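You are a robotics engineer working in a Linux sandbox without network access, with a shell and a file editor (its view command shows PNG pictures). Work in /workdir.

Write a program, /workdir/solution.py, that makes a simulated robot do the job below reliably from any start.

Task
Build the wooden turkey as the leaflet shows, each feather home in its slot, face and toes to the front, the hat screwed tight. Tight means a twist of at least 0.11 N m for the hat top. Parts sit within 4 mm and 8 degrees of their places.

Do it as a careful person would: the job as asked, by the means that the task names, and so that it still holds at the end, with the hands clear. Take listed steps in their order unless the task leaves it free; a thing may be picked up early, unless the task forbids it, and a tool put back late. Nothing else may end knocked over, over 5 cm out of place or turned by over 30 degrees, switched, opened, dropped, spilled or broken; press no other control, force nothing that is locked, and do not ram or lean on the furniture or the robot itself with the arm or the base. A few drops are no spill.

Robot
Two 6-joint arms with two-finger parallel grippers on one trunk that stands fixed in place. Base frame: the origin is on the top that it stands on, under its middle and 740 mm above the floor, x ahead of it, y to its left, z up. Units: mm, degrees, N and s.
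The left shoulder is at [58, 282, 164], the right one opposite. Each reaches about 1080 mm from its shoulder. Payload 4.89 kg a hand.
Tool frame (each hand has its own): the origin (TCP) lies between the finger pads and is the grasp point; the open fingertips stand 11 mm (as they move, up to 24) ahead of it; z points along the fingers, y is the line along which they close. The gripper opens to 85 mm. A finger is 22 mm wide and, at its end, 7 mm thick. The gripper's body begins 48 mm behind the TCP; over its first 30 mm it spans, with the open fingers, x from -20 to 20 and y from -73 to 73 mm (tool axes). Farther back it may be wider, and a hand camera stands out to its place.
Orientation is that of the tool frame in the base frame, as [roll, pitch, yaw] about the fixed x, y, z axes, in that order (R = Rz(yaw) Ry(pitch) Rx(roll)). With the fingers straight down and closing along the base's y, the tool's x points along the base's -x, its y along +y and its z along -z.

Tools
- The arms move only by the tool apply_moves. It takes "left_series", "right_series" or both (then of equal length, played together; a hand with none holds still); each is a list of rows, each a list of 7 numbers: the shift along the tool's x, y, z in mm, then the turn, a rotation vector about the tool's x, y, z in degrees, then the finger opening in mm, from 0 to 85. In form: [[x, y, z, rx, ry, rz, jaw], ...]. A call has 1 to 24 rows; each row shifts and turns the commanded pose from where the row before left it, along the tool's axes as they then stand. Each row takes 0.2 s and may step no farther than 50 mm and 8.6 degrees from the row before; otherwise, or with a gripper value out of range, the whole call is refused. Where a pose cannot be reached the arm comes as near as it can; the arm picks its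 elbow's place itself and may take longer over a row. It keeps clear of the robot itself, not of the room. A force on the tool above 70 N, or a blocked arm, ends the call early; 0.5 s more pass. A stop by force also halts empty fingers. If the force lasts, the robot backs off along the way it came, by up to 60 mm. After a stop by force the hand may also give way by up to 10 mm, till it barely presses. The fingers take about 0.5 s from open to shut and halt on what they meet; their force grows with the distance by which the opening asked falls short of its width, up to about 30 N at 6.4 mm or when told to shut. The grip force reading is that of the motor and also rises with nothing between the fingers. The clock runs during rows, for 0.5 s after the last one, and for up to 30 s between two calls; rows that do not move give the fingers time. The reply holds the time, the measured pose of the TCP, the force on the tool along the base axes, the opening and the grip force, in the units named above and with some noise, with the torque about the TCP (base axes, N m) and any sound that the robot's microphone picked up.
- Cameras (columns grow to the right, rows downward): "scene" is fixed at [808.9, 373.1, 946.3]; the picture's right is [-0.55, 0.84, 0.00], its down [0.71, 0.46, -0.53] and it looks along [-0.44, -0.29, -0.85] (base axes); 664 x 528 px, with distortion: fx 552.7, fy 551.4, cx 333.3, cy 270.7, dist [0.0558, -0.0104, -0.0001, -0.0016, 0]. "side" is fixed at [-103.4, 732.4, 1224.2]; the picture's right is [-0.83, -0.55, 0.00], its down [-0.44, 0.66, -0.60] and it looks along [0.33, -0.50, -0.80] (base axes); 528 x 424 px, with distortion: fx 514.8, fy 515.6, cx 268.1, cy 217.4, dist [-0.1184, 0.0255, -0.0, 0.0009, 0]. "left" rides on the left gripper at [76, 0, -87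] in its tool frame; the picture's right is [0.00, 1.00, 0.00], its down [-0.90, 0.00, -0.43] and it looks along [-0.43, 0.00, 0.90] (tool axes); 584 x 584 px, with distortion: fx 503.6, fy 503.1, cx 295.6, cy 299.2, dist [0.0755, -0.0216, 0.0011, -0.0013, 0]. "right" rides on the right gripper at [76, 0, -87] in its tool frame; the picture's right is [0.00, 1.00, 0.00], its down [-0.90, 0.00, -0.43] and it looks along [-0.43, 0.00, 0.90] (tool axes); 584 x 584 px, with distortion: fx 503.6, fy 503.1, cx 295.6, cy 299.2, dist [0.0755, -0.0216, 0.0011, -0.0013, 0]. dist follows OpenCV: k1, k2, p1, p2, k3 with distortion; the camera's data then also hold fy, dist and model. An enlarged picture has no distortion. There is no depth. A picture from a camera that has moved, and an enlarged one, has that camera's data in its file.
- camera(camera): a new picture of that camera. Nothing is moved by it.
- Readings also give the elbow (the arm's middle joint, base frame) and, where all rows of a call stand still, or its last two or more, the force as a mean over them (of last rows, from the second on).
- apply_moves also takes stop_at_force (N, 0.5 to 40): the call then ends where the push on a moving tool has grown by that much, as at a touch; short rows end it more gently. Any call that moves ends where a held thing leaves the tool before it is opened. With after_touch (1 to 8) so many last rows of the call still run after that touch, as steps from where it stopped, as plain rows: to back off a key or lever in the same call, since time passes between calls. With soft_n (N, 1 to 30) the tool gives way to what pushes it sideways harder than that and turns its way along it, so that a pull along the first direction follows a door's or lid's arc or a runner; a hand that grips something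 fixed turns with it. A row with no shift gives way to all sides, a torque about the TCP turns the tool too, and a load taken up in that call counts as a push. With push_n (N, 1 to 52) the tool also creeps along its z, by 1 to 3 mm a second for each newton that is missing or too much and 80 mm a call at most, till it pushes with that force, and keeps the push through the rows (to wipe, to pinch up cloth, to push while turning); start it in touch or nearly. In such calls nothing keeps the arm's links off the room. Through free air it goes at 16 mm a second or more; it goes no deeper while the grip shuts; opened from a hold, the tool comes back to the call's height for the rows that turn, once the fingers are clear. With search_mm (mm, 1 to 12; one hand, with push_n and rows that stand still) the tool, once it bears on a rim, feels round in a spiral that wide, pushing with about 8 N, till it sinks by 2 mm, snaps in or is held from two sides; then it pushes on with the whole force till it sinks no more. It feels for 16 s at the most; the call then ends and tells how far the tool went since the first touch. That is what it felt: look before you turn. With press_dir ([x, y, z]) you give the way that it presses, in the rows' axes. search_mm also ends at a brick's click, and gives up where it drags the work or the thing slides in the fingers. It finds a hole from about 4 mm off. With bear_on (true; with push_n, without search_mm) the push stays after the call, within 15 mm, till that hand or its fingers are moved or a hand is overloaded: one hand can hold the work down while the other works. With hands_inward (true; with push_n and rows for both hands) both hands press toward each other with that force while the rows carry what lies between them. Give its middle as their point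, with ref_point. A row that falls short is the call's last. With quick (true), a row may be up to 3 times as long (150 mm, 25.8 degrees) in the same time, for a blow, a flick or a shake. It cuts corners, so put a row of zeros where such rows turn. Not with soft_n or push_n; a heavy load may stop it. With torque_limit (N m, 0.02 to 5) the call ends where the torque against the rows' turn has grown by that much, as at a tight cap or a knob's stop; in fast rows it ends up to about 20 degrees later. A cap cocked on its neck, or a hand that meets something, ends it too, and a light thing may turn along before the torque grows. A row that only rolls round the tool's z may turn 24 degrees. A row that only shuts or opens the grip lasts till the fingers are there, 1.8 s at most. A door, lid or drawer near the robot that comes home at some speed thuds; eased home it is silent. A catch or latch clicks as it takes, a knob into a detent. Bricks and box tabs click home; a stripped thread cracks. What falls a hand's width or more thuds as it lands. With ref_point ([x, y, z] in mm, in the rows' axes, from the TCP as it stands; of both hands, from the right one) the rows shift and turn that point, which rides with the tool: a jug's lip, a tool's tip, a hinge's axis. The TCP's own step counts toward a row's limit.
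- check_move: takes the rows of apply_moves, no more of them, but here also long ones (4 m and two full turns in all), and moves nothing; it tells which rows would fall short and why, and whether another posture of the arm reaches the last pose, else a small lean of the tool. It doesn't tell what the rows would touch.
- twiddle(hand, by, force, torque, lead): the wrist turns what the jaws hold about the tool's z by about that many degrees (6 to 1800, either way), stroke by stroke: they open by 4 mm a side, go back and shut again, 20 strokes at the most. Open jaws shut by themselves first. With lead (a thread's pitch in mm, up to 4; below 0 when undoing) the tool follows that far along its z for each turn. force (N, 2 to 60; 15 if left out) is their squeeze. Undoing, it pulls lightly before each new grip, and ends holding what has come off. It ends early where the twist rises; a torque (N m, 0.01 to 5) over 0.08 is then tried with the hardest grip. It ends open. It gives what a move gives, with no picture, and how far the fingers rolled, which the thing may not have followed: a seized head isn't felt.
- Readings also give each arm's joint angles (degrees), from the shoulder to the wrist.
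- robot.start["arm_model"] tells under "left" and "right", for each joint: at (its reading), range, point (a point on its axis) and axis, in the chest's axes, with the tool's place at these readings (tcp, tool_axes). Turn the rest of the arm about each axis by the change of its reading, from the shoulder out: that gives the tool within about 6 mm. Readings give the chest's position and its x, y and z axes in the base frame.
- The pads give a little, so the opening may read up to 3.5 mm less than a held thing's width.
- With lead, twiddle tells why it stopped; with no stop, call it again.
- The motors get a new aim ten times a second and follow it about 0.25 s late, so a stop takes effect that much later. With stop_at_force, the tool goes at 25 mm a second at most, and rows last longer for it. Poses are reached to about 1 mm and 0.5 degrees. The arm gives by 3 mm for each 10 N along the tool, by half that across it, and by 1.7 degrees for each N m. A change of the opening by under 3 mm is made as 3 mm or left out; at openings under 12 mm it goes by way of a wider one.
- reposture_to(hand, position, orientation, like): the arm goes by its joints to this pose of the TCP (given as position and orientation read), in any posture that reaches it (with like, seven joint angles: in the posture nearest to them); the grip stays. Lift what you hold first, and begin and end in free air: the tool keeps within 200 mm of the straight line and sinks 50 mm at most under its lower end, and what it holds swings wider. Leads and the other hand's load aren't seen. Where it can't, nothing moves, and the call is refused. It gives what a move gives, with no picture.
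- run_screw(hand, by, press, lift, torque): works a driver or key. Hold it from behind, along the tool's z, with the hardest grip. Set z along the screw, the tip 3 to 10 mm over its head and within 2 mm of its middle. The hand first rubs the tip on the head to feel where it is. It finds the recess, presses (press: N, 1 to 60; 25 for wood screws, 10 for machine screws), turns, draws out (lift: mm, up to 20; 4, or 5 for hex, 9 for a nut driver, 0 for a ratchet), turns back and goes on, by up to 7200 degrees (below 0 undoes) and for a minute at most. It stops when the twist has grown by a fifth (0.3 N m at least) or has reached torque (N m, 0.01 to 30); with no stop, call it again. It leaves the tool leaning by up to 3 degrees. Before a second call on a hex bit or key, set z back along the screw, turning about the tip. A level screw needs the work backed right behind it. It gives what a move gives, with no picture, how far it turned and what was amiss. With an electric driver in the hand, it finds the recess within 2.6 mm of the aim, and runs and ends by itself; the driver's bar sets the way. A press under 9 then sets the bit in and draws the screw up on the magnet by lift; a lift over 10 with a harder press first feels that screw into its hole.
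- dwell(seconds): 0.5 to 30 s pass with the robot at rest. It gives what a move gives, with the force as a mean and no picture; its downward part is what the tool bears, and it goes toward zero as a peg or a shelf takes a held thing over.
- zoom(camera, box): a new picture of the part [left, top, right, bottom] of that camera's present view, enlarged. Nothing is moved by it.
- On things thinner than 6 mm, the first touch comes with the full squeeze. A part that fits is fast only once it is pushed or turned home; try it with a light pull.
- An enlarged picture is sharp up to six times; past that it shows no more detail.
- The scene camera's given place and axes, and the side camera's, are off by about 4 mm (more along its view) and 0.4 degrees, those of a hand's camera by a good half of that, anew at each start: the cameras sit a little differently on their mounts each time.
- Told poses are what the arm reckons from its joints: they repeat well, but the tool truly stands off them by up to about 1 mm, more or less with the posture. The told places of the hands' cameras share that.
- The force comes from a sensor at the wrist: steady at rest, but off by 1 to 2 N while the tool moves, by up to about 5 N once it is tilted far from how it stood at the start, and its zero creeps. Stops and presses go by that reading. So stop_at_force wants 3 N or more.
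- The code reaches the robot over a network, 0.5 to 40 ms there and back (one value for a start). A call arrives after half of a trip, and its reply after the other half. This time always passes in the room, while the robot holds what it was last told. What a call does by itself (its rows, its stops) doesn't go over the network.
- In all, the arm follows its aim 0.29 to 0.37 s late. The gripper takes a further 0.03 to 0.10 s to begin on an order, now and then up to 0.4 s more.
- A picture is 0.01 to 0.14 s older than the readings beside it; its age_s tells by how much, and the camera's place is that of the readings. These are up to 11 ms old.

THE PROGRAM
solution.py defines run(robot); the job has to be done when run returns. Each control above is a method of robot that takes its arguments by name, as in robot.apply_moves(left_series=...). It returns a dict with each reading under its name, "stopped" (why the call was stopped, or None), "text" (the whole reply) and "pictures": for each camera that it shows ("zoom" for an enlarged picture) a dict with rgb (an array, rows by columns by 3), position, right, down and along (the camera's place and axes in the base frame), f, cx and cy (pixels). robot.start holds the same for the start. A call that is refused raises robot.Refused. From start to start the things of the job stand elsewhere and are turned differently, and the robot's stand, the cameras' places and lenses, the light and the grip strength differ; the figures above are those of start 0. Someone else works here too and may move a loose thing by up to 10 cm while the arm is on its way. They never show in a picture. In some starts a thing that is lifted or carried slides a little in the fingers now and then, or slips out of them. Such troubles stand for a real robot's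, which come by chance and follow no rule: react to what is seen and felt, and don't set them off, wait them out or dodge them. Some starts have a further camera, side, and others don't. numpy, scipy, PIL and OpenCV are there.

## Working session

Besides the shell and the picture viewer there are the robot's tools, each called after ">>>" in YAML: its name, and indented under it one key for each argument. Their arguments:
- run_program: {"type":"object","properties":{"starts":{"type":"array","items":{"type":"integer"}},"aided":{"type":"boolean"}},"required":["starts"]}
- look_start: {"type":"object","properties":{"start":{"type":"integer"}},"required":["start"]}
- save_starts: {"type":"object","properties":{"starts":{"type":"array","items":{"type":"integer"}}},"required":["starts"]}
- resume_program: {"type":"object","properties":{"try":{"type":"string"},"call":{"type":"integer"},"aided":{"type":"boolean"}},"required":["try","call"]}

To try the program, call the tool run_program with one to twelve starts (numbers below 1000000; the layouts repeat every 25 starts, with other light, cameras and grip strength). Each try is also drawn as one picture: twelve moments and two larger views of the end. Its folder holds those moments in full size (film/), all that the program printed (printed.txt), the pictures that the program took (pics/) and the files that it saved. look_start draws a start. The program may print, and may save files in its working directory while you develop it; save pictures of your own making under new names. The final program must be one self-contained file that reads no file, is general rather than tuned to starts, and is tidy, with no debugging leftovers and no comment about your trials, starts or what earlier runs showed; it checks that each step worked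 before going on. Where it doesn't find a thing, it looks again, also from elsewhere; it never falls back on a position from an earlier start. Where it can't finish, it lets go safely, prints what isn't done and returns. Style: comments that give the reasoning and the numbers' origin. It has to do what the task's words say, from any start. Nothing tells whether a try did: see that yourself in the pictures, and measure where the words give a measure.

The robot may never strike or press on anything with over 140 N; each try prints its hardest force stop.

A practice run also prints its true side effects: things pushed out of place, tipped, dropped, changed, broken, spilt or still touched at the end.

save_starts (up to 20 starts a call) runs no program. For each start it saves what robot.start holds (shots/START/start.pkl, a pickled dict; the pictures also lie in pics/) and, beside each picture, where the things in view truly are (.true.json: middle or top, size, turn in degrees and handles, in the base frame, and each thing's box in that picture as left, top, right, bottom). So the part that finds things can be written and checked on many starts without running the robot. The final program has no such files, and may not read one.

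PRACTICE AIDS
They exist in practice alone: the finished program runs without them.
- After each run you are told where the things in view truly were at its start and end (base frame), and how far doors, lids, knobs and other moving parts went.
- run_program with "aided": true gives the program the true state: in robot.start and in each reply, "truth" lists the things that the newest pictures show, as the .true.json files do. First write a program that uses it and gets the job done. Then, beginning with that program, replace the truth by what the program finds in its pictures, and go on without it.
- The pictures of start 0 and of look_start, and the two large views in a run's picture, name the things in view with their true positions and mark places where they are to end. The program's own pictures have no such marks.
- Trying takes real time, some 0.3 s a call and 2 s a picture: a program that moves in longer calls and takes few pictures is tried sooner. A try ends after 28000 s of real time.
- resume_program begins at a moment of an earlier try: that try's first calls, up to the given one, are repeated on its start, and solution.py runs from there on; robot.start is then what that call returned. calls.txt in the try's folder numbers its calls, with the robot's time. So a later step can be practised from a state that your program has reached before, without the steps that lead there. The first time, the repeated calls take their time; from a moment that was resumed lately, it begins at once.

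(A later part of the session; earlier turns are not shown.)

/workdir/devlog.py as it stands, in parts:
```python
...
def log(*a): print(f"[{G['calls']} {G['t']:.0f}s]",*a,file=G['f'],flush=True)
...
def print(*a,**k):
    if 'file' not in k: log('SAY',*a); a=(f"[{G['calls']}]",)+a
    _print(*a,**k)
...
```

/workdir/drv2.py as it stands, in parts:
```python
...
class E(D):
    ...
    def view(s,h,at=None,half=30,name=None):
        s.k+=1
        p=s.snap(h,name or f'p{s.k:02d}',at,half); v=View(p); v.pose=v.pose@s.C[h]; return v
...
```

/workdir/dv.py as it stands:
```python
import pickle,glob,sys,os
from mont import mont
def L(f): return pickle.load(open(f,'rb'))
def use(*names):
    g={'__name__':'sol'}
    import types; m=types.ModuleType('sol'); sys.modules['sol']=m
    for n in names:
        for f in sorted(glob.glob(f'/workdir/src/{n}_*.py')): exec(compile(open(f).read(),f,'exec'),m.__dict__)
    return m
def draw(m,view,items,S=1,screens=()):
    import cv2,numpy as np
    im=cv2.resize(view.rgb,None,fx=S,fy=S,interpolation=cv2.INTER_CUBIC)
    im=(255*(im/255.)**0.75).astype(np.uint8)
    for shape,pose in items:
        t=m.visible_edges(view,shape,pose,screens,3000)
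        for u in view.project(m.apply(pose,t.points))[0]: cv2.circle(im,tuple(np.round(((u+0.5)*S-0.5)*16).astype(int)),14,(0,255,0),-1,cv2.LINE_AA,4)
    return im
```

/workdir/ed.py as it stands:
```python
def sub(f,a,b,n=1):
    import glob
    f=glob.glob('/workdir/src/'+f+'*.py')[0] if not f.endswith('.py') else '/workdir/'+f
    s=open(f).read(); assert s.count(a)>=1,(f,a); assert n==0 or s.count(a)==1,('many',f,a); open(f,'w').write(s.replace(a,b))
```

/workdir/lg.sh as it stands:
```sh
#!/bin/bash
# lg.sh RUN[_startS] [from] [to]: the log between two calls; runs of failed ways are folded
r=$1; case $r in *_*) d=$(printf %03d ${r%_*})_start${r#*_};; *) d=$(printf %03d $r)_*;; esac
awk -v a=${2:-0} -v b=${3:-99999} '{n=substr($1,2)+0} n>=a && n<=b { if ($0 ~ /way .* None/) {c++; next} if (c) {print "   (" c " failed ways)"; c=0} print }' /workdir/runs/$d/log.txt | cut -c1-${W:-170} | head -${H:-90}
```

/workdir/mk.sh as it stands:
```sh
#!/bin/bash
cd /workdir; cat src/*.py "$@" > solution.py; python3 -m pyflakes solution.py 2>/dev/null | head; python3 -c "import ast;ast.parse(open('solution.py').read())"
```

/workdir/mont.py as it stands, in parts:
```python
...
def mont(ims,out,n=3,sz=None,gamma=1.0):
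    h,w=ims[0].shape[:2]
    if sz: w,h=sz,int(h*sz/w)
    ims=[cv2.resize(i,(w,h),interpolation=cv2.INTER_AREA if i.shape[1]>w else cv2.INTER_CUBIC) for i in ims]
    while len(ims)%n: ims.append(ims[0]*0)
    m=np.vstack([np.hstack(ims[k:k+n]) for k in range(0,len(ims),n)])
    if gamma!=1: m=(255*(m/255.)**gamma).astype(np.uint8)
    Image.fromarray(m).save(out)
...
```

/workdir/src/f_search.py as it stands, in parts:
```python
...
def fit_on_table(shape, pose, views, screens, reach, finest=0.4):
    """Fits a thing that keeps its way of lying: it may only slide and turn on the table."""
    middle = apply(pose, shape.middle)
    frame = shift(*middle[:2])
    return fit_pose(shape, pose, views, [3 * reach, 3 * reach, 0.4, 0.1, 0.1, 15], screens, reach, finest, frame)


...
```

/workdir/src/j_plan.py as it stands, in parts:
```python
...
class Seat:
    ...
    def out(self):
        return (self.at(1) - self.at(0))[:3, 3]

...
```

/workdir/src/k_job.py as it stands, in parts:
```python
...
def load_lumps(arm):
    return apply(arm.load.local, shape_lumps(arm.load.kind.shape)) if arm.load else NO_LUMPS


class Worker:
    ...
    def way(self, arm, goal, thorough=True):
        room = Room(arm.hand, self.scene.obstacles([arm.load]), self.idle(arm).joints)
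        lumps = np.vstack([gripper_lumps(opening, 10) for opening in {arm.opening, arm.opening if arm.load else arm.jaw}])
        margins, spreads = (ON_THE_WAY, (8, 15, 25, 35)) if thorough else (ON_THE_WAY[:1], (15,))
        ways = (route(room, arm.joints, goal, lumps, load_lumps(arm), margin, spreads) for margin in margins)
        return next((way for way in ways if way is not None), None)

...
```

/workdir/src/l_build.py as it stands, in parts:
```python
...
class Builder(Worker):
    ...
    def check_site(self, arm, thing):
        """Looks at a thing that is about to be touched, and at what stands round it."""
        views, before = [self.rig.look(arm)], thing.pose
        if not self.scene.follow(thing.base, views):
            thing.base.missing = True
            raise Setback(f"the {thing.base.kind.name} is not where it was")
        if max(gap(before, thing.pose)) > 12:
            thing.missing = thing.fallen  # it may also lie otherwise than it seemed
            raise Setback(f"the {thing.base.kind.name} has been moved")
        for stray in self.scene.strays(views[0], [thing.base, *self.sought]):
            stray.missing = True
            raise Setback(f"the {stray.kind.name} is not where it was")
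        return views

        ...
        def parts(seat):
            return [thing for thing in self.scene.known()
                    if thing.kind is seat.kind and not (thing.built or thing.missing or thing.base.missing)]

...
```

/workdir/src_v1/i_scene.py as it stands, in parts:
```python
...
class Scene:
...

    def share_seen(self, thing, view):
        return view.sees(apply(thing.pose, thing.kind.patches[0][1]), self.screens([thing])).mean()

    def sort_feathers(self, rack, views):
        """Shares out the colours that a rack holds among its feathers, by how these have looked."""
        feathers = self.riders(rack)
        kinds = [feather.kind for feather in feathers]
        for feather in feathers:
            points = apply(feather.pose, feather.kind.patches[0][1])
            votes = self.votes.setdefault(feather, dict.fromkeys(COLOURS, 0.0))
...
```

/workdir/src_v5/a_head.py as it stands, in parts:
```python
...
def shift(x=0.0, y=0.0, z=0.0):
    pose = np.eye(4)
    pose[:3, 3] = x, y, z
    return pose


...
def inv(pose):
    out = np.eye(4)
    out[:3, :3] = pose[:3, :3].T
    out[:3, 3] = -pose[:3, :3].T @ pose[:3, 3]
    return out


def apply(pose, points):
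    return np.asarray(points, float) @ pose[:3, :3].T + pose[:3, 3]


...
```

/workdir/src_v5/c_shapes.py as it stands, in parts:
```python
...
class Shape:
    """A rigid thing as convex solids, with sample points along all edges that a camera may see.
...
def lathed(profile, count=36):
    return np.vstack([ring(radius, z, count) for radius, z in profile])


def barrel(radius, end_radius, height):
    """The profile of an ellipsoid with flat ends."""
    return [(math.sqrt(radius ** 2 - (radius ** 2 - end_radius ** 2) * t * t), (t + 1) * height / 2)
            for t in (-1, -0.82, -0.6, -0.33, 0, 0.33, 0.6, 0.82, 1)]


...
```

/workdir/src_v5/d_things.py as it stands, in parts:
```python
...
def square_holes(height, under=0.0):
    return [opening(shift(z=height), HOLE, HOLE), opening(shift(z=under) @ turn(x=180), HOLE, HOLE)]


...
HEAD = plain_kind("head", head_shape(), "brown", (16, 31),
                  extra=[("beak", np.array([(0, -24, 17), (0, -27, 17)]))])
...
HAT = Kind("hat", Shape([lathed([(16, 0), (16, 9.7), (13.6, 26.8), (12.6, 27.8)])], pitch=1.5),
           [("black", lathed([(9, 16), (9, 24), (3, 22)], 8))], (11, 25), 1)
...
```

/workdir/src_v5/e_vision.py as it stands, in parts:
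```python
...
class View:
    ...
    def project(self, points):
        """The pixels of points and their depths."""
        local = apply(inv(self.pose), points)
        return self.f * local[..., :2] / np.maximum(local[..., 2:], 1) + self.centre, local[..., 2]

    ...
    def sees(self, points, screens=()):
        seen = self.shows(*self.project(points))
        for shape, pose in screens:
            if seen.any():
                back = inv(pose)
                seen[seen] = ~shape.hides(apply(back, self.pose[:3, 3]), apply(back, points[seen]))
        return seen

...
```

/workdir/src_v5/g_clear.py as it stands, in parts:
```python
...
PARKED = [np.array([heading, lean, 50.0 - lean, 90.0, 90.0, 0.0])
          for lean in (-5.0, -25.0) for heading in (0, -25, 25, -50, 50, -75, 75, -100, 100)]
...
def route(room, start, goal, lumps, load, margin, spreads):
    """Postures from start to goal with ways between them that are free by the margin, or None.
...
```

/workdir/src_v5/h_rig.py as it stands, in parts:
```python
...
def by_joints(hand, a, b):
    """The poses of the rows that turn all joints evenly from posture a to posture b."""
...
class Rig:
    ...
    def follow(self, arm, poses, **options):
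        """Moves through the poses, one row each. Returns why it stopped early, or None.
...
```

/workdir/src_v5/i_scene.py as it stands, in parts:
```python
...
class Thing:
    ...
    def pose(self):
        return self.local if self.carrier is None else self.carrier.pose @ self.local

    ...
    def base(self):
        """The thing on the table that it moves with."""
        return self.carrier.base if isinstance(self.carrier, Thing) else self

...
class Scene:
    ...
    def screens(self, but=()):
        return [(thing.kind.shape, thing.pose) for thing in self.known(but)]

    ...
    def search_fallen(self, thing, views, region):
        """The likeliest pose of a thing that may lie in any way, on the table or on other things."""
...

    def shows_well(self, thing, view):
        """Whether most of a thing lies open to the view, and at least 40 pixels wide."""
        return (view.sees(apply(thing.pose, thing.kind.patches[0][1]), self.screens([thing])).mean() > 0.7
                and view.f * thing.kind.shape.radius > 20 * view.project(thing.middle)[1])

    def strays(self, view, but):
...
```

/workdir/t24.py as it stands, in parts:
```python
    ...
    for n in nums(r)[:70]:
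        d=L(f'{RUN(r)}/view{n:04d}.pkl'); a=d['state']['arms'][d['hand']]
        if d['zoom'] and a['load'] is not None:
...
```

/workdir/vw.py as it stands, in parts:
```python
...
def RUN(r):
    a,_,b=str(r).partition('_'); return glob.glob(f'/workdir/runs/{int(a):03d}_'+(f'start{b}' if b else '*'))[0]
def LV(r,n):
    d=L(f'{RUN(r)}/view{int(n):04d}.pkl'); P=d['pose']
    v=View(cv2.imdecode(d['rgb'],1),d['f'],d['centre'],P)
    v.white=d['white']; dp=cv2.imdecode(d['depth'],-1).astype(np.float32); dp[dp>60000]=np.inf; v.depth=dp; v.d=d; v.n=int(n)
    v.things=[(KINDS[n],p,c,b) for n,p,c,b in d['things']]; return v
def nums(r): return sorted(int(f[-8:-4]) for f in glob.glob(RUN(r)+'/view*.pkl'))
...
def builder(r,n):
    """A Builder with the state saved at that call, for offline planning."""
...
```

View /workdir/v/a.png

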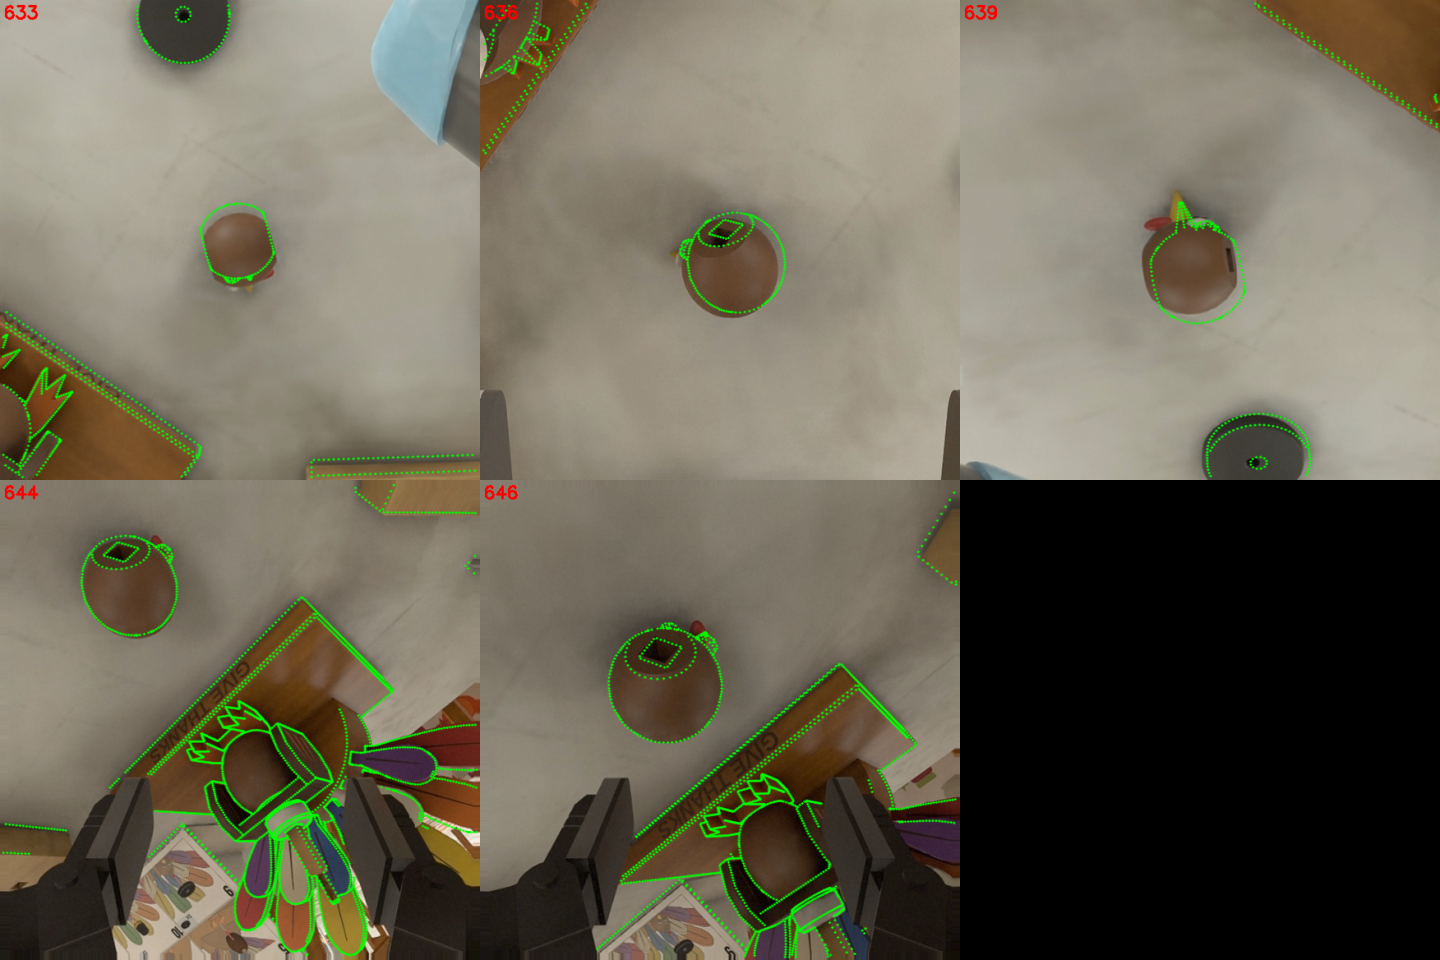

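```bash
cd /workdir; cat > z4.py <<'EOF'
from why import *
ims=[]
for r in ('37_28','37_33','37_30','40_60','40_59'):
    best=[]
    for n in nums(r):
        d=L(f'{RUN(r)}/view{n:04d}.pkl')
        for name,p,c,b in d['things']:
            if name=='head' and c is None:
                eye=d['pose'][:3,3]; q=apply(inv(d['pose']),apply(p,[0,-20,12])); l=apply(inv(p),eye)
                if q[2]>50 and np.abs(q[:2]/q[2]*d['f']).max()<250 and l[1]<0: best.append((d['f']/q[2]*(1.3-l[2]/np.linalg.norm(l)),n,p))
    for s,n,p in sorted(best,key=lambda b:-b[0])[:2]:
        v=LV(r,n); px,dp=v.project(apply(p,np.array([[0,-15,15.]]))); h=30*v.f/dp[0]; S=380/(2*h)
        M=np.array([[S,0,190-S*px[0,0]],[0,S,190-S*px[0,1]]]); im=cv2.warpAffine(v.rgb,M,(380,380),flags=cv2.INTER_CUBIC); im=np.ascontiguousarray(im.astype(np.uint8))
        for pt,col in (([0,-33,17],(0,255,0)),([7.7,-20,26],(0,255,0)),([-7.7,-20,26],(0,255,0)),([0,-21,8],(0,255,255)),([0,-21,2],(0,255,255)),([0,-24.5,8],(0,0,255))):
            a=v.project(apply(p,np.array([pt],float)))[0][0]; cv2.circle(im,tuple(int(x) for x in M@[*a,1]),2,col,-1)
        cv2.putText(im,f'{r} {n} {apply(inv(p),v.pose[:3,3]).round()}',(4,16),0,0.45,(255,0,0),1); ims.append(im)
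mont(ims[:8],'v/a.png',4,None,1.0)
EOF
python3 z4.py
```

```text
(no output)
```

View /workdir/v/a.png

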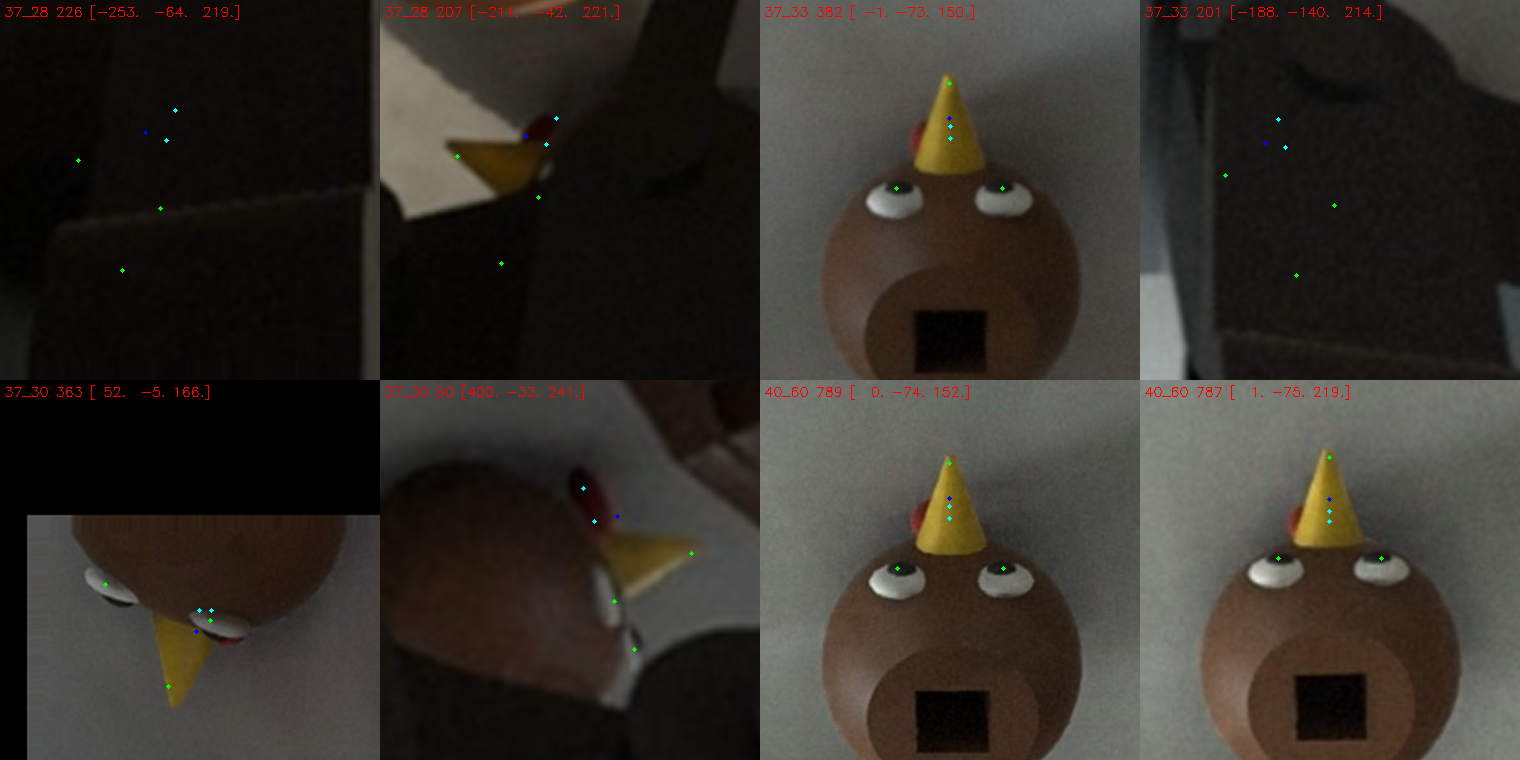

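```bash
cd /workdir && cat > /tmp/e.py <<'EOF'
from ed import sub
sub('d_t', '''    return Shape([lathed(barrel(21, 12, 36)), beak] + eyes, square_holes(36), pitch=1.5)
''', '''    wattle = lathed([(1, -6), (2.5, -3.5), (3, 0), (2.5, 3.5), (1, 6)], 8) + WATTLE
    return Shape([lathed(barrel(21, 12, 36)), beak, wattle] + eyes, square_holes(36), pitch=1.5)
''')
sub('d_t', '''STAND_RIM = ''', '''WATTLE = np.array([3.7, -21.5, 7.0])  # its middle, in the head's frame
STAND_RIM = ''')
sub('d_t', '''    falls: tuple = (np.eye(4),)  # the turns in which it may come to lie on the table
''', '''    falls: tuple = (np.eye(4),)  # the turns in which it may come to lie on the table
    tells: tuple = ()  # further patches, which tell its ends apart once it has fallen
''')
sub('d_t', '''HAT.falls += ''', '''HEAD.tells += (("red", WATTLE + np.outer([-3, 0], Z)),)
HAT.falls += ''')
sub('i_', '''        for view, (colour, points) in product(views, thing.kind.patches):
''', '''        for view, (colour, points) in product(views, [*thing.kind.patches, *thing.kind.tells * thing.fallen]):
''')
sub('g_', "def route(room, start, goal, lumps, load, margin, spreads):", "def route(room, trail, goal, lumps, load, margin, spreads, dice):")
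sub('g_', '''    """Postures from start to goal with ways between them that are free by the margin, or None.
''', '''    """Postures from the trail's last one to goal with ways between them that are free by the margin, or None.
''')
sub('g_', '''    ends = np.array([start, goal])
''', '''    start = trail[-1]
    ends = np.array([start, goal])
''')
sub('g_', '''    fresh = [posture for posture in fresh if posture is not None]
    nodes, known, dice = ends, {}, np.random.default_rng(0)
''', '''    # From a tight place, the way by which the arm came may be the only one out.
    fresh = [posture for posture in fresh if posture is not None] + trail[:-1]
    nodes, known = ends, {}
''')
sub('k_', '''        ways = (route(room, arm.joints, goal, lumps, load_lumps(arm), margin, spreads) for margin in margins)
''', '''        ways = (route(room, [*arm.trail, arm.joints], goal, lumps, load_lumps(arm), margin, spreads, self.scene.dice)
                for margin in margins)
''')
sub('k_', '''            poses += poses[-1:] * 2 + by_joints(arm.hand, a, b)  # it halts at each corner
''', '''            poses += poses[-1:] * 2 + by_joints(arm.hand, a, b)  # it halts at each corner
        arm.trail.extend(way)
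''')
sub('h_', '''        self.way_out = None ''', '''        self.trail = deque(maxlen=10)  # the last postures that it has come by
        self.way_out = None ''')
EOF
python3 /tmp/e.py; sed -n 1,30p src/a_head.py; grep -n 'route(' *.py | grep -v solution | head
```

```text
"""Builds the wooden turkey."""
import math
from contextlib import suppress
from dataclasses import dataclass, replace
from functools import lru_cache
from itertools import chain, pairwise, product, takewhile

import cv2
import numpy as np
from scipy.optimize import linear_sum_assignment
from scipy.sparse.csgraph import dijkstra
from scipy.spatial import ConvexHull
from scipy.spatial.transform import Rotation


# ---------------------------------------------------------------- poses
# A pose is a 4 x 4 matrix; lengths are in mm and angles in degrees.

X, Y, Z = np.eye(3)


def shift(x=0.0, y=0.0, z=0.0):
    pose = np.eye(4)
    pose[:3, 3] = x, y, z
    return pose


def turn(x=0.0, y=0.0, z=0.0):
    """The turn by a rotation vector."""
    pose = np.eye(4)
t30.py:19:t=time.time();print(route(room0,arm.joints,g,lumps,load_lumps(arm)),time.time()-t)
t30.py:25:t=time.time();print(route(room,arm.joints,g,lumps,load_lumps(arm)),time.time()-t)
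```

```bash
cd /workdir && python3 - <<'EOF'
from ed import sub
sub('a_', "import math\nfrom contextlib", "import math\nfrom collections import deque\nfrom contextlib")
EOF
cat > z5.py <<'EOF'
from why import *
r='40_57'
for ns in ((599,600),(599,600,602,603),(599,600,602,603,605,606),(632,633),(632,633,635,636),(632,633,635,636,638,639)):
    vs=[LV(r,n) for n in ns]; B=builder(r,vs[-1].d['state']); th=B.scene.parts[HEAD]; th.fallen=True
    mid=np.array([-28,-280]) if ns[0]<620 else np.array([185,222])
    f=B.scene.search_fallen(th,vs,mid+np.array([[-80],[80]])); print(ns,round(f.match,2),f.pose[:3,3],f.pose[:3,2])
# the hemmed-in arm
B=builder(r,639); R=B.rig.arms['right']; Lf=B.rig.arms['left']; B2=builder(r,651)
print(R.joints,Lf.joints); Lf.joints=B2.rig.arms['left'].joints
for k in range(3):
    w=B.way(R,B2.rig.arms['right'].joints); print(None if w is None else len(w))
    R2=B2.rig.arms['right']; R2.trail.clear()
    print(' bare',[B2.way(R2,s,False) is not None for s in PARKED[:5]], B2.way(R2,PARKED[0]) is not None)
    if w is not None:
        R2.trail.extend(w); print(' trail',[B2.way(R2,s,False) is not None for s in PARKED[:5]])
EOF
python3 z5.py; python3 vw.py 40_57 600- 603- 606-
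```

```text
(599, 600) 0.66 [ -28.25 -278.6    33.52] [-0.  0. -1.]
(599, 600, 602, 603) 0.48 [ -27.18 -279.84   40.96] [-0. -0. -1.]
(599, 600, 602, 603, 605, 606) 0.44 [ -28.07 -280.46   39.29] [ 0.  0. -1.]
(632, 633) 0.4 [177.27 233.08  21.52] [ 0.71 -0.7   0.  ]
(632, 633, 635, 636) 0.33 [175.98 232.29  23.99] [ 0.7  -0.72  0.  ]
(632, 633, 635, 636, 638, 639) 0.34 [175.18 235.02  20.04] [ 0.67 -0.74  0.  ]Traceback (most recent call last):
  File "/workdir/z5.py", line 8, in <module>
    B=builder(r,639); R=B.rig.arms['right']; Lf=B.rig.arms['left']; B2=builder(r,651)
  File "/workdir/vw.py", line 20, in builder
    s=n if isinstance(n,dict) else L(f'{RUN(r)}/state{int(n):04d}.pkl'); rb=FakeRobot(); st={'pictures':{}}
                                   ~^^^^^^^^^^^^^^^^^^^^^^^^^^^^^^^^^^^
  File "/workdir/dv.py", line 3, in L
    def L(f): return pickle.load(open(f,'rb'))
                                 ~~~~^^^^^^^^
FileNotFoundError: [Errno 2] No such file or directory: '/workdir/runs/040_start57/state0639.pkl'
```

View /workdir/v/a.png

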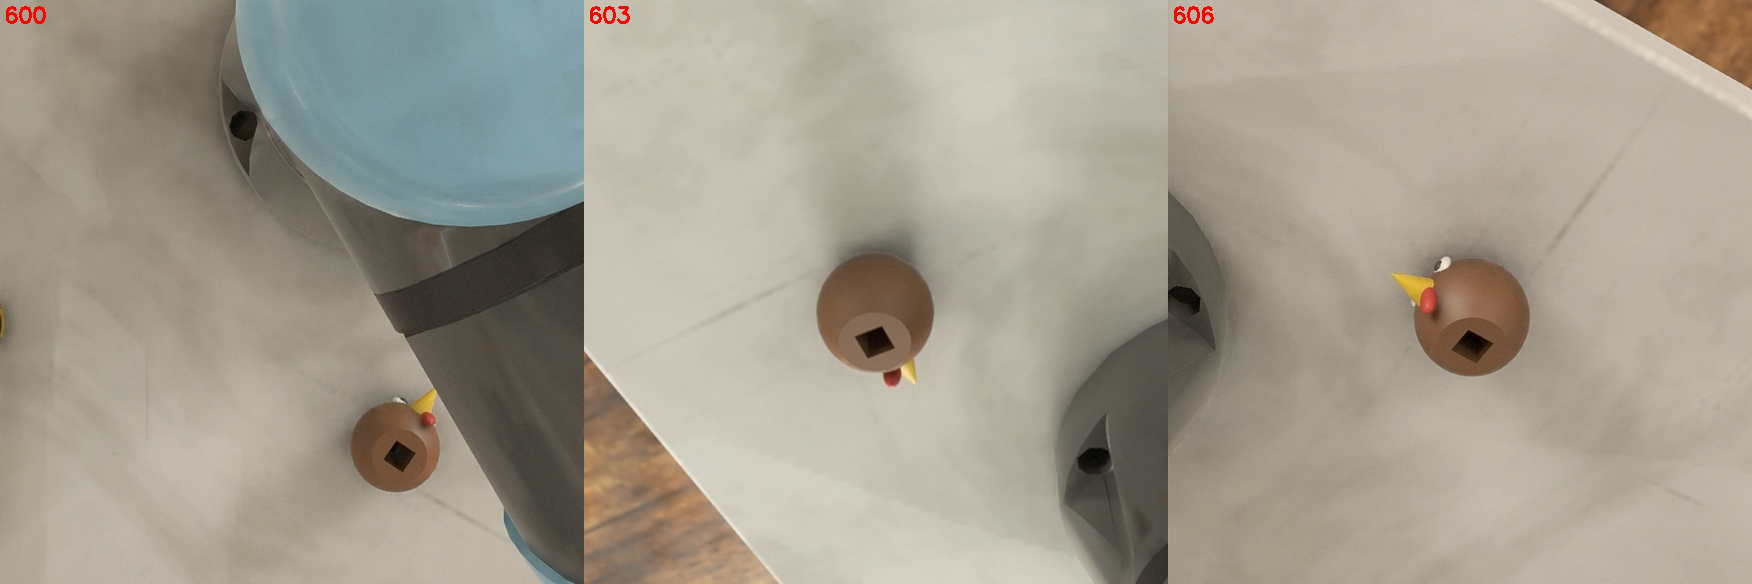

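```bash
cd /workdir && cat > z5.py <<'EOF'
from why import *
r='40_57'
B=builder(r,LV(r,639).d['state']); R=B.rig.arms['right']; Lf=B.rig.arms['left']; B2=builder(r,651)
print(R.joints,Lf.joints); Lf.joints=B2.rig.arms['left'].joints
for k in range(3):
    w=B.way(R,B2.rig.arms['right'].joints); print(None if w is None else len(w))
    R2=B2.rig.arms['right']; R2.trail.clear()
    print(' bare',[B2.way(R2,s,False) is not None for s in PARKED[:5]], B2.way(R2,PARKED[0]) is not None)
    if w is not None:
        R2.trail.extend(w); print(' trail',[B2.way(R2,s,False) is not None for s in PARKED[:5]])
EOF
python3 z5.py; ./lg.sh 40_52 160 215 | grep -v 'sight\|jaw'
```

```text
[ 41.9  -2.1  87.5  87.4  80.8 -77.9] [ -10.8  -20.2   98.7   69.6   86.9 -161.2]
4
 bare [False, False, False, False, False] True
 trail [False, True, False, False, False]
3
 bare [False, False, False, False, False] True
 trail [True, True, True, True, True]
3
 bare [False, False, False, False, False] False
 trail [True, True, True, True, True]
[160 247s] SAY Trying again: DEV DROP of the long green feather.
[161 249s] LOOK FOR long green feather
[164 251s]  FALLEN long green feather 0.67 (243,145,8;-56 up0.00) views 2
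[167 256s]  FALLEN long green feather 0.75 (243,145,6;-56 up-0.00) views 4
[170 265s]  FALLEN long green feather 0.69 (242,145,5;-56 up-0.00) views 6
[170 265s]   looked: missing False (242,145,4;-56 up-0.00)
[170 265s] PICK long orange feather right (320,287,31;104 up-0.14) for None grip cost 6.5 w 36.0 open 56 cpu 59
[173 280s]   follow long orange feather True 0.69 n163 s0.53 [-0.9  1.5 -0. ]
[175 282s]   follow long orange feather True 0.80 n166 s0.65 [0.2 0.7 0. ]
[176 284s]   feel short 0.6 F [-0.1 -0.6  1.2]
[182 298s]   show other 0.44 n140 [ 0.5 -0.  -0.1 -0.   0.   0. ] tip 0.5
[182 298s]   SHOWN [-0.  -0.   0.2 -0.2 -0.2  0.1]
[184 302s]  search long rack 0.05 (247,123,-0;-12) views 1
[184 302s]   follow long rack False 0.88 n28 s0.00 [0. 0. 0.]
[184 302s] SAY Trying again: the long rack is not where it was.
[185 304s] LOOK FOR long rack
[189 313s]   follow long rack True 0.88 n788 s0.79 [ 0.7 -0.8 -0. ]
[189 313s]   looked: missing False (316,193,0;-73)
[191 318s]  search stand 0.00  views 1
[191 318s]   follow stand False 0.00 n0 s0.00 [0. 0. 0.]
[191 318s] SAY Trying again: the stand is not where it was.
[192 319s] LOOK FOR stand
[196 327s]   follow stand True 0.72 n565 s0.64 [-0.8  0.1 -0.1]
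[196 327s]   looked: missing False (368,-73,0;12)
[198 332s]  search stand 0.00  views 1
[198 332s]   follow stand False 0.00 n0 s0.00 [0. 0. 0.]
[198 332s] SAY Trying again: the stand is not where it was.
[199 334s] LOOK FOR stand
[203 340s]   follow stand True 0.72 n567 s0.62 [0.2 0.1 0.1]
[203 340s]   looked: missing False (368,-72,0;12)
[205 345s]  search stand 0.00  views 1
[205 345s]   follow stand False 0.00 n0 s0.00 [0. 0. 0.]
[205 345s] SAY Trying again: the stand is not where it was.
[206 346s] LOOK FOR stand
[210 353s]   follow stand True 0.70 n579 s0.62 [-0.4 -0.1 -0.1]
[210 353s]   looked: missing False (368,-73,0;12)
[213 361s]  search long rack 0.06 (259,109,-0;107) views 1
[213 361s]   follow long rack False 0.90 n29 s0.00 [0. 0. 0.]
[213 361s] SAY Trying again: the long rack is not where it was.
[214 362s]   way right 4 0.4s
```

```bash
cd /workdir && python3 vw.py 40_52 184 191 213 300 303; ./lg.sh 40_52 214 350 | grep 'PICK\|SAY\|sink\|SLID' | cut -c1-140; ./lg.sh 40_52 20 160 | grep 'SLID\|follow stand' | awk '{print $1,$3,$4,$9,$10,$11,$12,$13}' | sort -k6 | head -5
```

```text
[223 374s]   sink None to 0: 0.2
[234 395s] PICK long orange feather right (359,-586,0;-1) for long orange feather in slot 6 grip cost 0.0 w 8 open 28 cpu 72
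[253 428s]   sink long orange feather in slot 6 to 0: -0.2
[261 438s] PICK long green feather right (242,145,4;-56 up-0.00) for None grip cost 6.3 w 36.0 open 56 cpu 77
[277 465s]   sink None to 0: 0.6
[288 487s] PICK long green feather right (673,-95,4;-90 up0.00) for None grip cost 6.3 w 36.0 open 56 cpu 94
[300 514s] SAY Trying again: the long rack is not where it was.
[303 520s] SAY Trying again: the stand is not where it was.
[311 540s] SAY Trying again: the stand is not where it was.
[319 558s] SAY Trying again: the stand is not where it was.
[333 581s]   sink None to 0: 0.3
[344 603s] PICK long green feather right (672,-95,4;-90 up0.00) for long green feather in slot 4 grip cost 6.3 w 36.0 open 56 cpu 112
[348 615s] SAY Trying again: the long green feather has been moved.
[72 follow stand [-0.7 0.1 -0. ] 
[66 follow stand [ 0.6 -0.1 -0. ]
[85 follow stand [-0.1 0.2 -0.1]  
[24 follow stand [ 0.3 -0.7 -0.1] 
[26 follow stand [-0.2 -0.1 0. ] 
```

View /workdir/v/a.png

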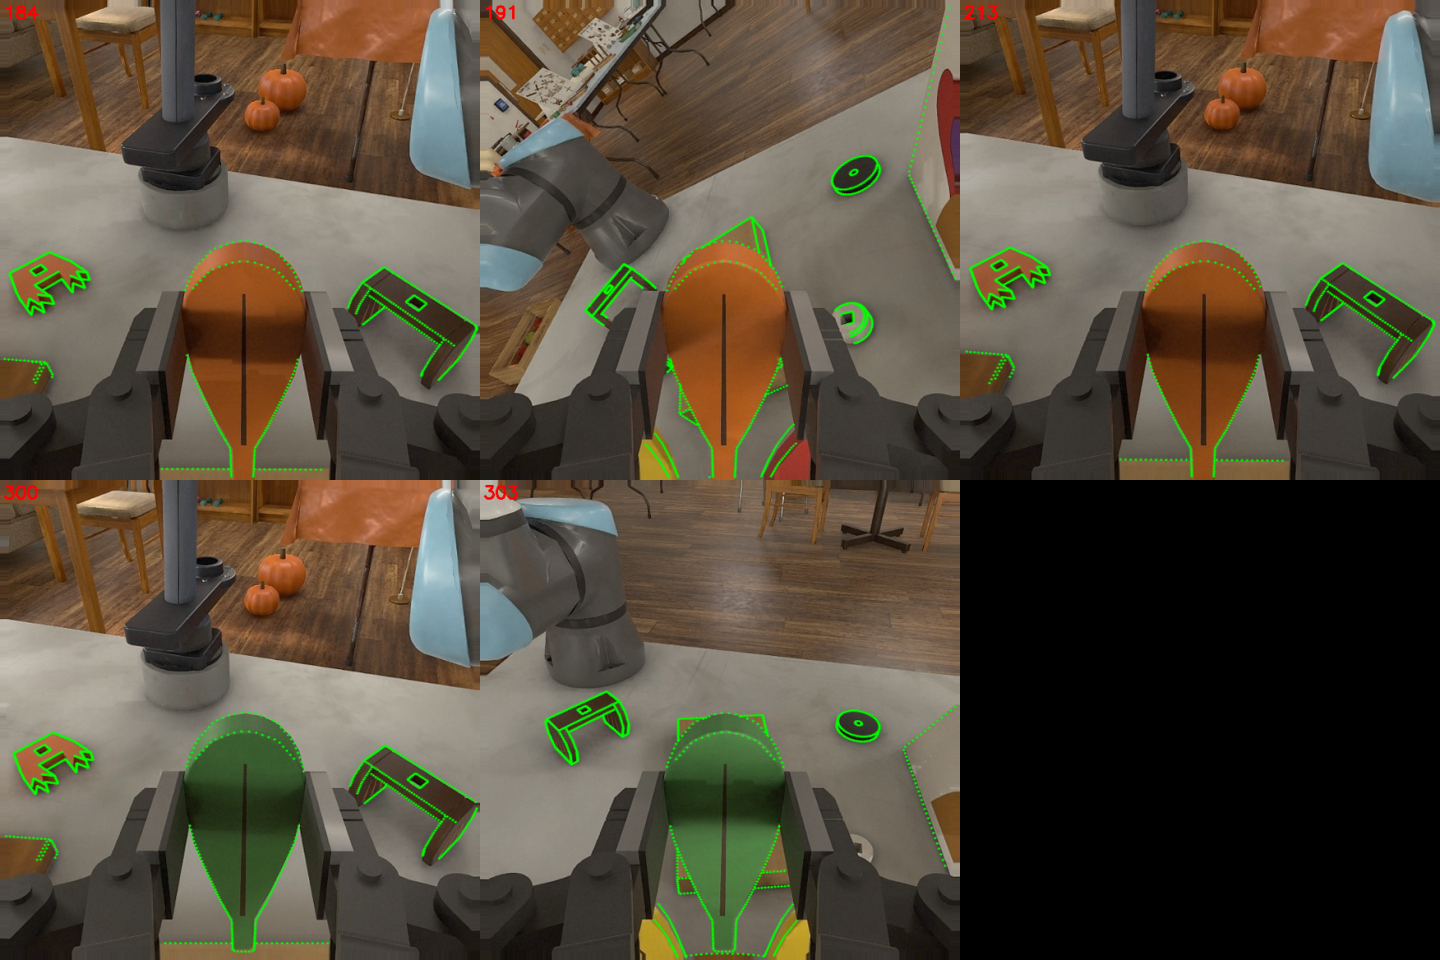

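```bash
cd /workdir && cat > /tmp/e.py <<'EOF'
from ed import sub
sub('i_', '''    def shows_well(self, thing, view):
        """Whether most of a thing lies open to the view, and at least 40 pixels wide."""
        return (view.sees(apply(thing.pose, thing.kind.patches[0][1]), self.screens([thing])).mean() > 0.7
                and view.f * thing.kind.shape.radius > 20 * view.project(thing.middle)[1])
''', '''    def share_seen(self, thing, view):
        """How much of a thing lies open to the view."""
        return view.sees(apply(thing.pose, thing.kind.patches[0][1]), self.screens([thing])).mean()

    def shows_well(self, thing, view):
        """Whether the view shows most of a thing, and at least 40 pixels wide."""
        width = 2 * thing.kind.shape.radius * view.f / view.project(thing.middle)[1]
        return width > 40 and self.share_seen(thing, view) > 0.7
''')
sub('l_', '''        if not self.scene.follow(thing.base, views):
            thing.base.missing = True
''', '''        # With some grips, the camera looks past what the hand is over.
        if self.scene.share_seen(thing.base, views[0]) > 0.04 and not self.scene.follow(thing.base, views):
            thing.base.missing = True
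''')
EOF
python3 /tmp/e.py; cat > z6.py <<'EOF'
from why import *
import re
for r in ('37_28','37_30','37_33','37_62','40_60'):
    out=[]
    for l in open(RUN(r)+'/log.txt'):
        g=re.match(r'\[(\d+) .*follow (.*) (True|False) .* s([\d.]+) (.*)',l)
        if g and os.path.exists(f'{RUN(r)}/view{int(g[1]):04d}.pkl') and (float(g[4])<0.35 or int(g[1])%10==0):
            v=LV(r,g[1]); B=builder(r,v.d['state']); th=[t for t in B.scene.things if t.kind.name==g[2] and t.base is t and t.local is not None]
            if th: out.append((round(B.scene.share_seen(th[0],v),2),int(g[1]),g[2],g[4],g[5]))
    print(r); [print('  ',*o) for o in sorted(out)[:7]]
EOF
sed -i '1a import os' z6.py; python3 z6.py; ./lg.sh 40_60 674 686 | grep -v 'jaw'; H=60 ./lg.sh 40_59 710 850 | grep 'PICK\|SAY\|sink\|FALLEN\|jaw 0'
```

```text
37_28
   0.27 300 long rack 0.58 [-0. -0.  0.]
   0.27 453 stand 0.32 [-0.1  0.2 -0.1]
   0.28 444 stand 0.33 [ 0.1 -0.1  0.1]
   0.3 441 stand 0.30 [-1.6  1.4  0.1]
   0.7 180 stand 0.57 [-0.1 -0.1  0. ]
   0.77 240 stand 0.45 [-0.3  0.  -0.1]
   0.8 280 stand 0.58 [-0.1  0.2 -0. ]
37_30
   0.07 444 stand 0.18 [0. 0. 0.]
   0.1 437 stand 0.26 [ 0.4 -0.  -0.3]
   0.13 434 stand 0.26 [-1.5  0.3 -0.3]
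   0.23 120 long rack 0.57 [-0.   0.1  0.2]
   0.37 50 long rack 0.52 [-0.2  0.4 -0.2]
   0.7 170 stand 0.59 [-0.2 -0.  -0.1]
   0.75 260 stand 0.49 [-0.1  0.1 -0.1]
37_33
   0.25 350 stand 0.44 [-0.3  0.1  0. ]
   0.27 390 stand 0.43 [ 0.4  0.1 -0. ]
   0.28 370 stand 0.46 [ 0.1 -0.2 -0. ]
   0.28 410 stand 0.42 [ 0.1 -0.5 -0. ]
   0.33 330 stand 0.49 [0. 0. 0.]
   0.65 150 stand 0.54 [-0.1  0.2 -0.1]
   0.72 60 stand 0.50 [-0.8  0.1  0.1]
37_62
   0.65 200 short rack 0.57 [ 0.1 -0.1  0. ]
   0.67 110 long rack 0.58 [0.1 0.2 0. ]
   0.75 310 short rack 0.68 [ 0.1  0.3 -0. ]
   0.77 280 stand 0.53 [ 0.2 -0.1  0.1]
   0.78 220 stand 0.55 [-0.4 -0.1 -0.1]
   0.85 150 stand 0.61 [ 0.   0.6 -0.1]
   0.85 170 stand 0.60 [-0.2  0.2  0. ]
40_60
   0.0 440 short blue feather 0.49 [ 0.3 -0.9  0.9]
   0.0 474 long rack 0.00 [0. 0. 0.]
   0.0 482 long rack 0.00 [0. 0. 0.]
   0.03 194 long rack 0.29 [ 0.4 -0.1 -0.1]
   0.05 680 long rack 0.39 [  27.9   -0.1 -180. ]
   0.07 200 long rack 0.34 [-0.2 -0.1  0. ]
   0.08 191 long rack 0.32 [ 0.7 -0.3  0.1]
[674 1296s]   follow long rack True 0.84 n111 s0.47 [0.2 0.1 0. ]
[675 1296s]   sight thing 0.58 n181 [-0.2  0.1  0.  -0.1 -0.  -0.1] tip 0.2
[677 1300s]   feel short 3.5 F [-2.7 -2.8 -0.6]
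[677 1300s]   sink None to 0: -0.6
[680 1302s]  search long rack 0.27 (383,205,0;69) views 1
[680 1302s]   follow long rack True 0.71 n69 s0.39 [  27.9   -0.1 -180. ]
[680 1302s] SAY Trying again: the long rack has been moved.
[680 1302s] PICK short cream feather left (382,115,7;69) for None grip cost 0.3 w 8 open 15 cpu 396
[680 1302s]   way right 4 0.3s
[684 1317s]  search long rack 0.48 (394,231,0;-112) views 1
[684 1317s]   follow long rack True 0.85 n109 s0.59 [ 28.1  -1.  179.7]
[684 1317s] SAY Trying again: the long rack has been moved.
[685 1318s] PICK short cream feather left (395,321,7;-112) for short cream feather in slot 5 grip cost 0.5 w 8 open 28 cpu 397
[710 1148s]   jaw 0 -> 0.0 twist before 0.00
[710 1148s] SAY Trying again: DEV DROP of the hat.
[715 1158s]  FALLEN hat 0.45 (181,-411,10;162 up-0.00) views 2
[719 1167s]  FALLEN hat 0.39 (181,-410,14;162 up-0.00) views 4
[722 1173s]  FALLEN hat 0.42 (182,-411,13;164 up-0.00) views 6
[722 1173s] PICK hat left (182,-411,16;164 up-0.00) for None grip cost 1.1 w 0 open 0 cpu 272
[726 1196s] SAY Trying again: the hat has been moved.
[732 1206s]  FALLEN hat 0.43 (181,-411,8;162 up-0.00) views 2
[735 1212s]  FALLEN hat 0.48 (181,-412,13;163 up-0.00) views 4
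[738 1218s]  FALLEN hat 0.45 (181,-412,14;163 up-0.00) views 6
[738 1218s] PICK hat left (181,-412,16;163 up-0.00) for None grip cost 1.1 w 0 open 0 cpu 290
[752 1261s]  FALLEN hat 0.62 (178,-410,12;160 up0.00) views 2
[755 1266s]  FALLEN hat 0.54 (179,-410,14;160 up-0.00) views 4
[758 1272s]  FALLEN hat 0.49 (179,-410,14;160 up-0.00) views 6
[758 1272s] PICK hat left (179,-410,16;160 up-0.00) for None grip cost 1.1 w 0 open 0 cpu 309
[762 1295s] SAY Trying again: the hat is not where it was.
[768 1305s]  FALLEN hat 0.43 (180,-411,10;161 up-0.00) views 2
[771 1312s]  FALLEN hat 0.48 (179,-411,14;160 up-0.00) views 4
[774 1318s]  FALLEN hat 0.46 (179,-411,14;160 up-0.00) views 6
[774 1318s] PICK hat left (179,-411,16;160 up-0.00) for None grip cost 1.1 w 0 open 0 cpu 328
[788 1360s]  FALLEN hat 0.44 (180,-410,8;160 up-0.00) views 2
[792 1369s]  FALLEN hat 0.40 (180,-410,14;161 up-0.00) views 4
[795 1375s]  FALLEN hat 0.41 (180,-410,14;162 up-0.00) views 6
[795 1375s] PICK hat left (180,-410,16;162 up-0.00) for None grip cost 1.1 w 0 open 0 cpu 348
[808 1416s]  FALLEN hat 0.61 (184,-412,12;162 up0.00) views 2
[811 1422s]  FALLEN hat 0.54 (183,-412,12;162 up-0.00) views 4
[814 1427s]  FALLEN hat 0.51 (184,-412,13;162 up-0.00) views 6
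[814 1427s] PICK hat left (184,-412,16;162 up-0.00) for None grip cost 1.1 w 0 open 0 cpu 366
```

```bash
cd /workdir && cat > /tmp/e.py <<'EOF'
from ed import sub
sub('l_', '''        # With some grips, the camera looks past what the hand is over.
        if self.scene.share_seen(thing.base, views[0]) > 0.04 and not self.scene.follow(thing.base, views):
            thing.base.missing = True
''', '''        # With a tilted grip, the camera may see only a corner of what the hand is over.
        look = self.scene.follow if self.scene.share_seen(thing.base, views[0]) > 0.15 else self.scene.may_be_there
        if not look(thing.base, views):
            thing.base.missing = True
''')
sub('i_', '''    def share_seen(self, thing, view):''', '''    def may_be_there(self, thing, views):
        """Whether the few edges that the views show of a thing, if any, agree with its place."""
        fit = fit_on_table(thing.kind.shape, thing.pose, views, self.screens([thing]), 3.0)
        return fit.count < 25 or fit.match > 0.35

    def share_seen(self, thing, view):''')
EOF
python3 /tmp/e.py; cat > z6.py <<'EOF'
from why import *
for r,ns in (('37_30',(444,437,434)),('40_60',(474,482,194,680,200,191)),('40_52',(184,191,213,300,303))):
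    for n in ns:
        v=LV(r,n); B=builder(r,v.d['state'])
        for th in (B.scene.stand,B.scene.racks[0]):
            s=B.scene.share_seen(th,v)
            f=fit_on_table(th.kind.shape,th.pose,[v],B.scene.screens([th]),3.0); g=fit_on_table(th.kind.shape,shift(30,20)@th.pose,[v],B.scene.screens([th]),3.0)
            if s<.15: print(r,n,th.kind.name,f'{s:.2f} | {f.match:.2f} n{f.count:.0f} | moved {g.match:.2f} n{g.count:.0f}')
EOF
python3 z6.py; ./lg.sh 40_59 738 748; ./lg.sh 40_59 774 784; python3 vw.py 40_59 743 752 808
```

```text
37_30 444 stand 0.07 | 0.52 n97 | moved 0.20 n59
37_30 444 long rack 0.00 | 0.00 n0 | moved 0.00 n0
37_30 437 stand 0.10 | 0.70 n88 | moved 0.21 n119
37_30 437 long rack 0.00 | 0.00 n0 | moved 0.00 n0
37_30 434 stand 0.13 | 0.70 n106 | moved 0.16 n75
37_30 434 long rack 0.00 | 0.00 n0 | moved 0.00 n0
40_60 474 stand 0.00 | 0.00 n0 | moved 0.00 n0
40_60 474 long rack 0.00 | 0.00 n0 | moved 0.00 n0
40_60 482 stand 0.00 | 0.00 n0 | moved 0.00 n0
40_60 482 long rack 0.00 | 0.61 n59 | moved 0.00 n0
40_60 194 stand 0.00 | 0.00 n0 | moved 0.00 n0
40_60 194 long rack 0.03 | 0.85 n55 | moved 0.14 n73
40_60 680 stand 0.00 | 0.00 n0 | moved 0.00 n0
40_60 680 long rack 0.05 | 0.68 n95 | moved 0.09 n59
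40_60 200 stand 0.00 | 0.00 n0 | moved 0.00 n0
40_60 200 long rack 0.07 | 0.80 n48 | moved 0.09 n82
40_60 191 stand 0.00 | 0.00 n0 | moved 0.00 n0
40_60 191 long rack 0.08 | 0.88 n65 | moved 0.10 n80
40_52 184 stand 0.00 | 0.82 n21 | moved 0.00 n0
40_52 184 long rack 0.00 | 0.87 n28 | moved 0.00 n0
40_52 191 stand 0.00 | 0.00 n0 | moved 0.03 n47
40_52 191 long rack 0.10 | 0.67 n102 | moved 0.08 n145
40_52 213 stand 0.02 | 0.78 n24 | moved 0.00 n0
40_52 213 long rack 0.00 | 0.89 n29 | moved 0.00 n0
40_52 300 stand 0.02 | 0.82 n23 | moved 0.00 n0
40_52 300 long rack 0.02 | 0.83 n29 | moved 0.00 n0
40_52 303 stand 0.00 | 0.75 n16 | moved 0.36 n42
40_52 303 long rack 0.08 | 0.71 n90 | moved 0.25 n102
[738 1218s]  FALLEN hat 0.45 (181,-412,14;163 up-0.00) views 6
[738 1218s]   looked: missing False (181,-412,16;163 up-0.00)
[738 1218s] PICK hat left (181,-412,16;163 up-0.00) for None grip cost 1.1 w 0 open 0 cpu 290
[742 1243s]  search hat 0.43 (180,-409,16;157 up-0.00) views 1
[742 1243s]   follow hat True 0.42 n91 s0.33 [1.7 0.  0. ]
[744 1245s]  search hat 0.42 (179,-408,16;154 up-0.00) views 1
[744 1245s]   follow hat True 0.46 n88 s0.36 [0.3 0.  0. ]
[745 1247s]   feel short 7.8 F [ 1.3 -1.5 -0.2]
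[747 1252s] LOOK FOR hat
[774 1318s]  FALLEN hat 0.46 (179,-411,14;160 up-0.00) views 6
[774 1318s]   looked: missing False (179,-411,16;160 up-0.00)
[774 1318s] PICK hat left (179,-411,16;160 up-0.00) for None grip cost 1.1 w 0 open 0 cpu 328
[778 1342s]  search hat 0.43 (178,-408,16;156 up-0.00) views 1
[778 1342s]   follow hat True 0.43 n91 s0.34 [1.4 0.  0. ]
[780 1344s]  search hat 0.41 (178,-408,16;154 up-0.00) views 1
[780 1344s]   follow hat True 0.45 n94 s0.36 [0.3 0.  0. ]
[781 1346s]   feel short 8.9 F [ 1.2 -1.9 -0.7]
[783 1351s] LOOK FOR hatTraceback (most recent call last):
  File "/workdir/vw.py", line 35, in <module>
    r=sys.argv[1]; ims=[overlay(LV(r,n.rstrip('-')),1,not n.endswith('-')) for n in sys.argv[2:]]
                                ~~^^^^^^^^^^^^^^^^^
  File "/workdir/vw.py", line 8, in LV
    d=L(f'{RUN(r)}/view{int(n):04d}.pkl'); P=d['pose']
  File "/workdir/dv.py", line 3, in L
    def L(f): return pickle.load(open(f,'rb'))
                                 ~~~~^^^^^^^^
FileNotFoundError: [Errno 2] No such file or directory: '/workdir/runs/040_start59/view0743.pkl'
```

```bash
cd /workdir && cat > /tmp/e.py <<'EOF'
from ed import sub
sub('l_', '''            except Setback as setback:
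''', '''            except (Setback, ValueError) as setback:  # a picture that shows next to nothing may break a fit
''')
EOF
python3 /tmp/e.py; ./mk.sh devlog.py; ls runs/037_start30/film | head -20
```

```text
00_0s.png
01_24s.png
02_81s.png
03_105s.png
04_148s.png
05_186s.png
06_259s.png
07_324s.png
08_448s.png
09_554s.png
10_803s.png
11_882s.png
```

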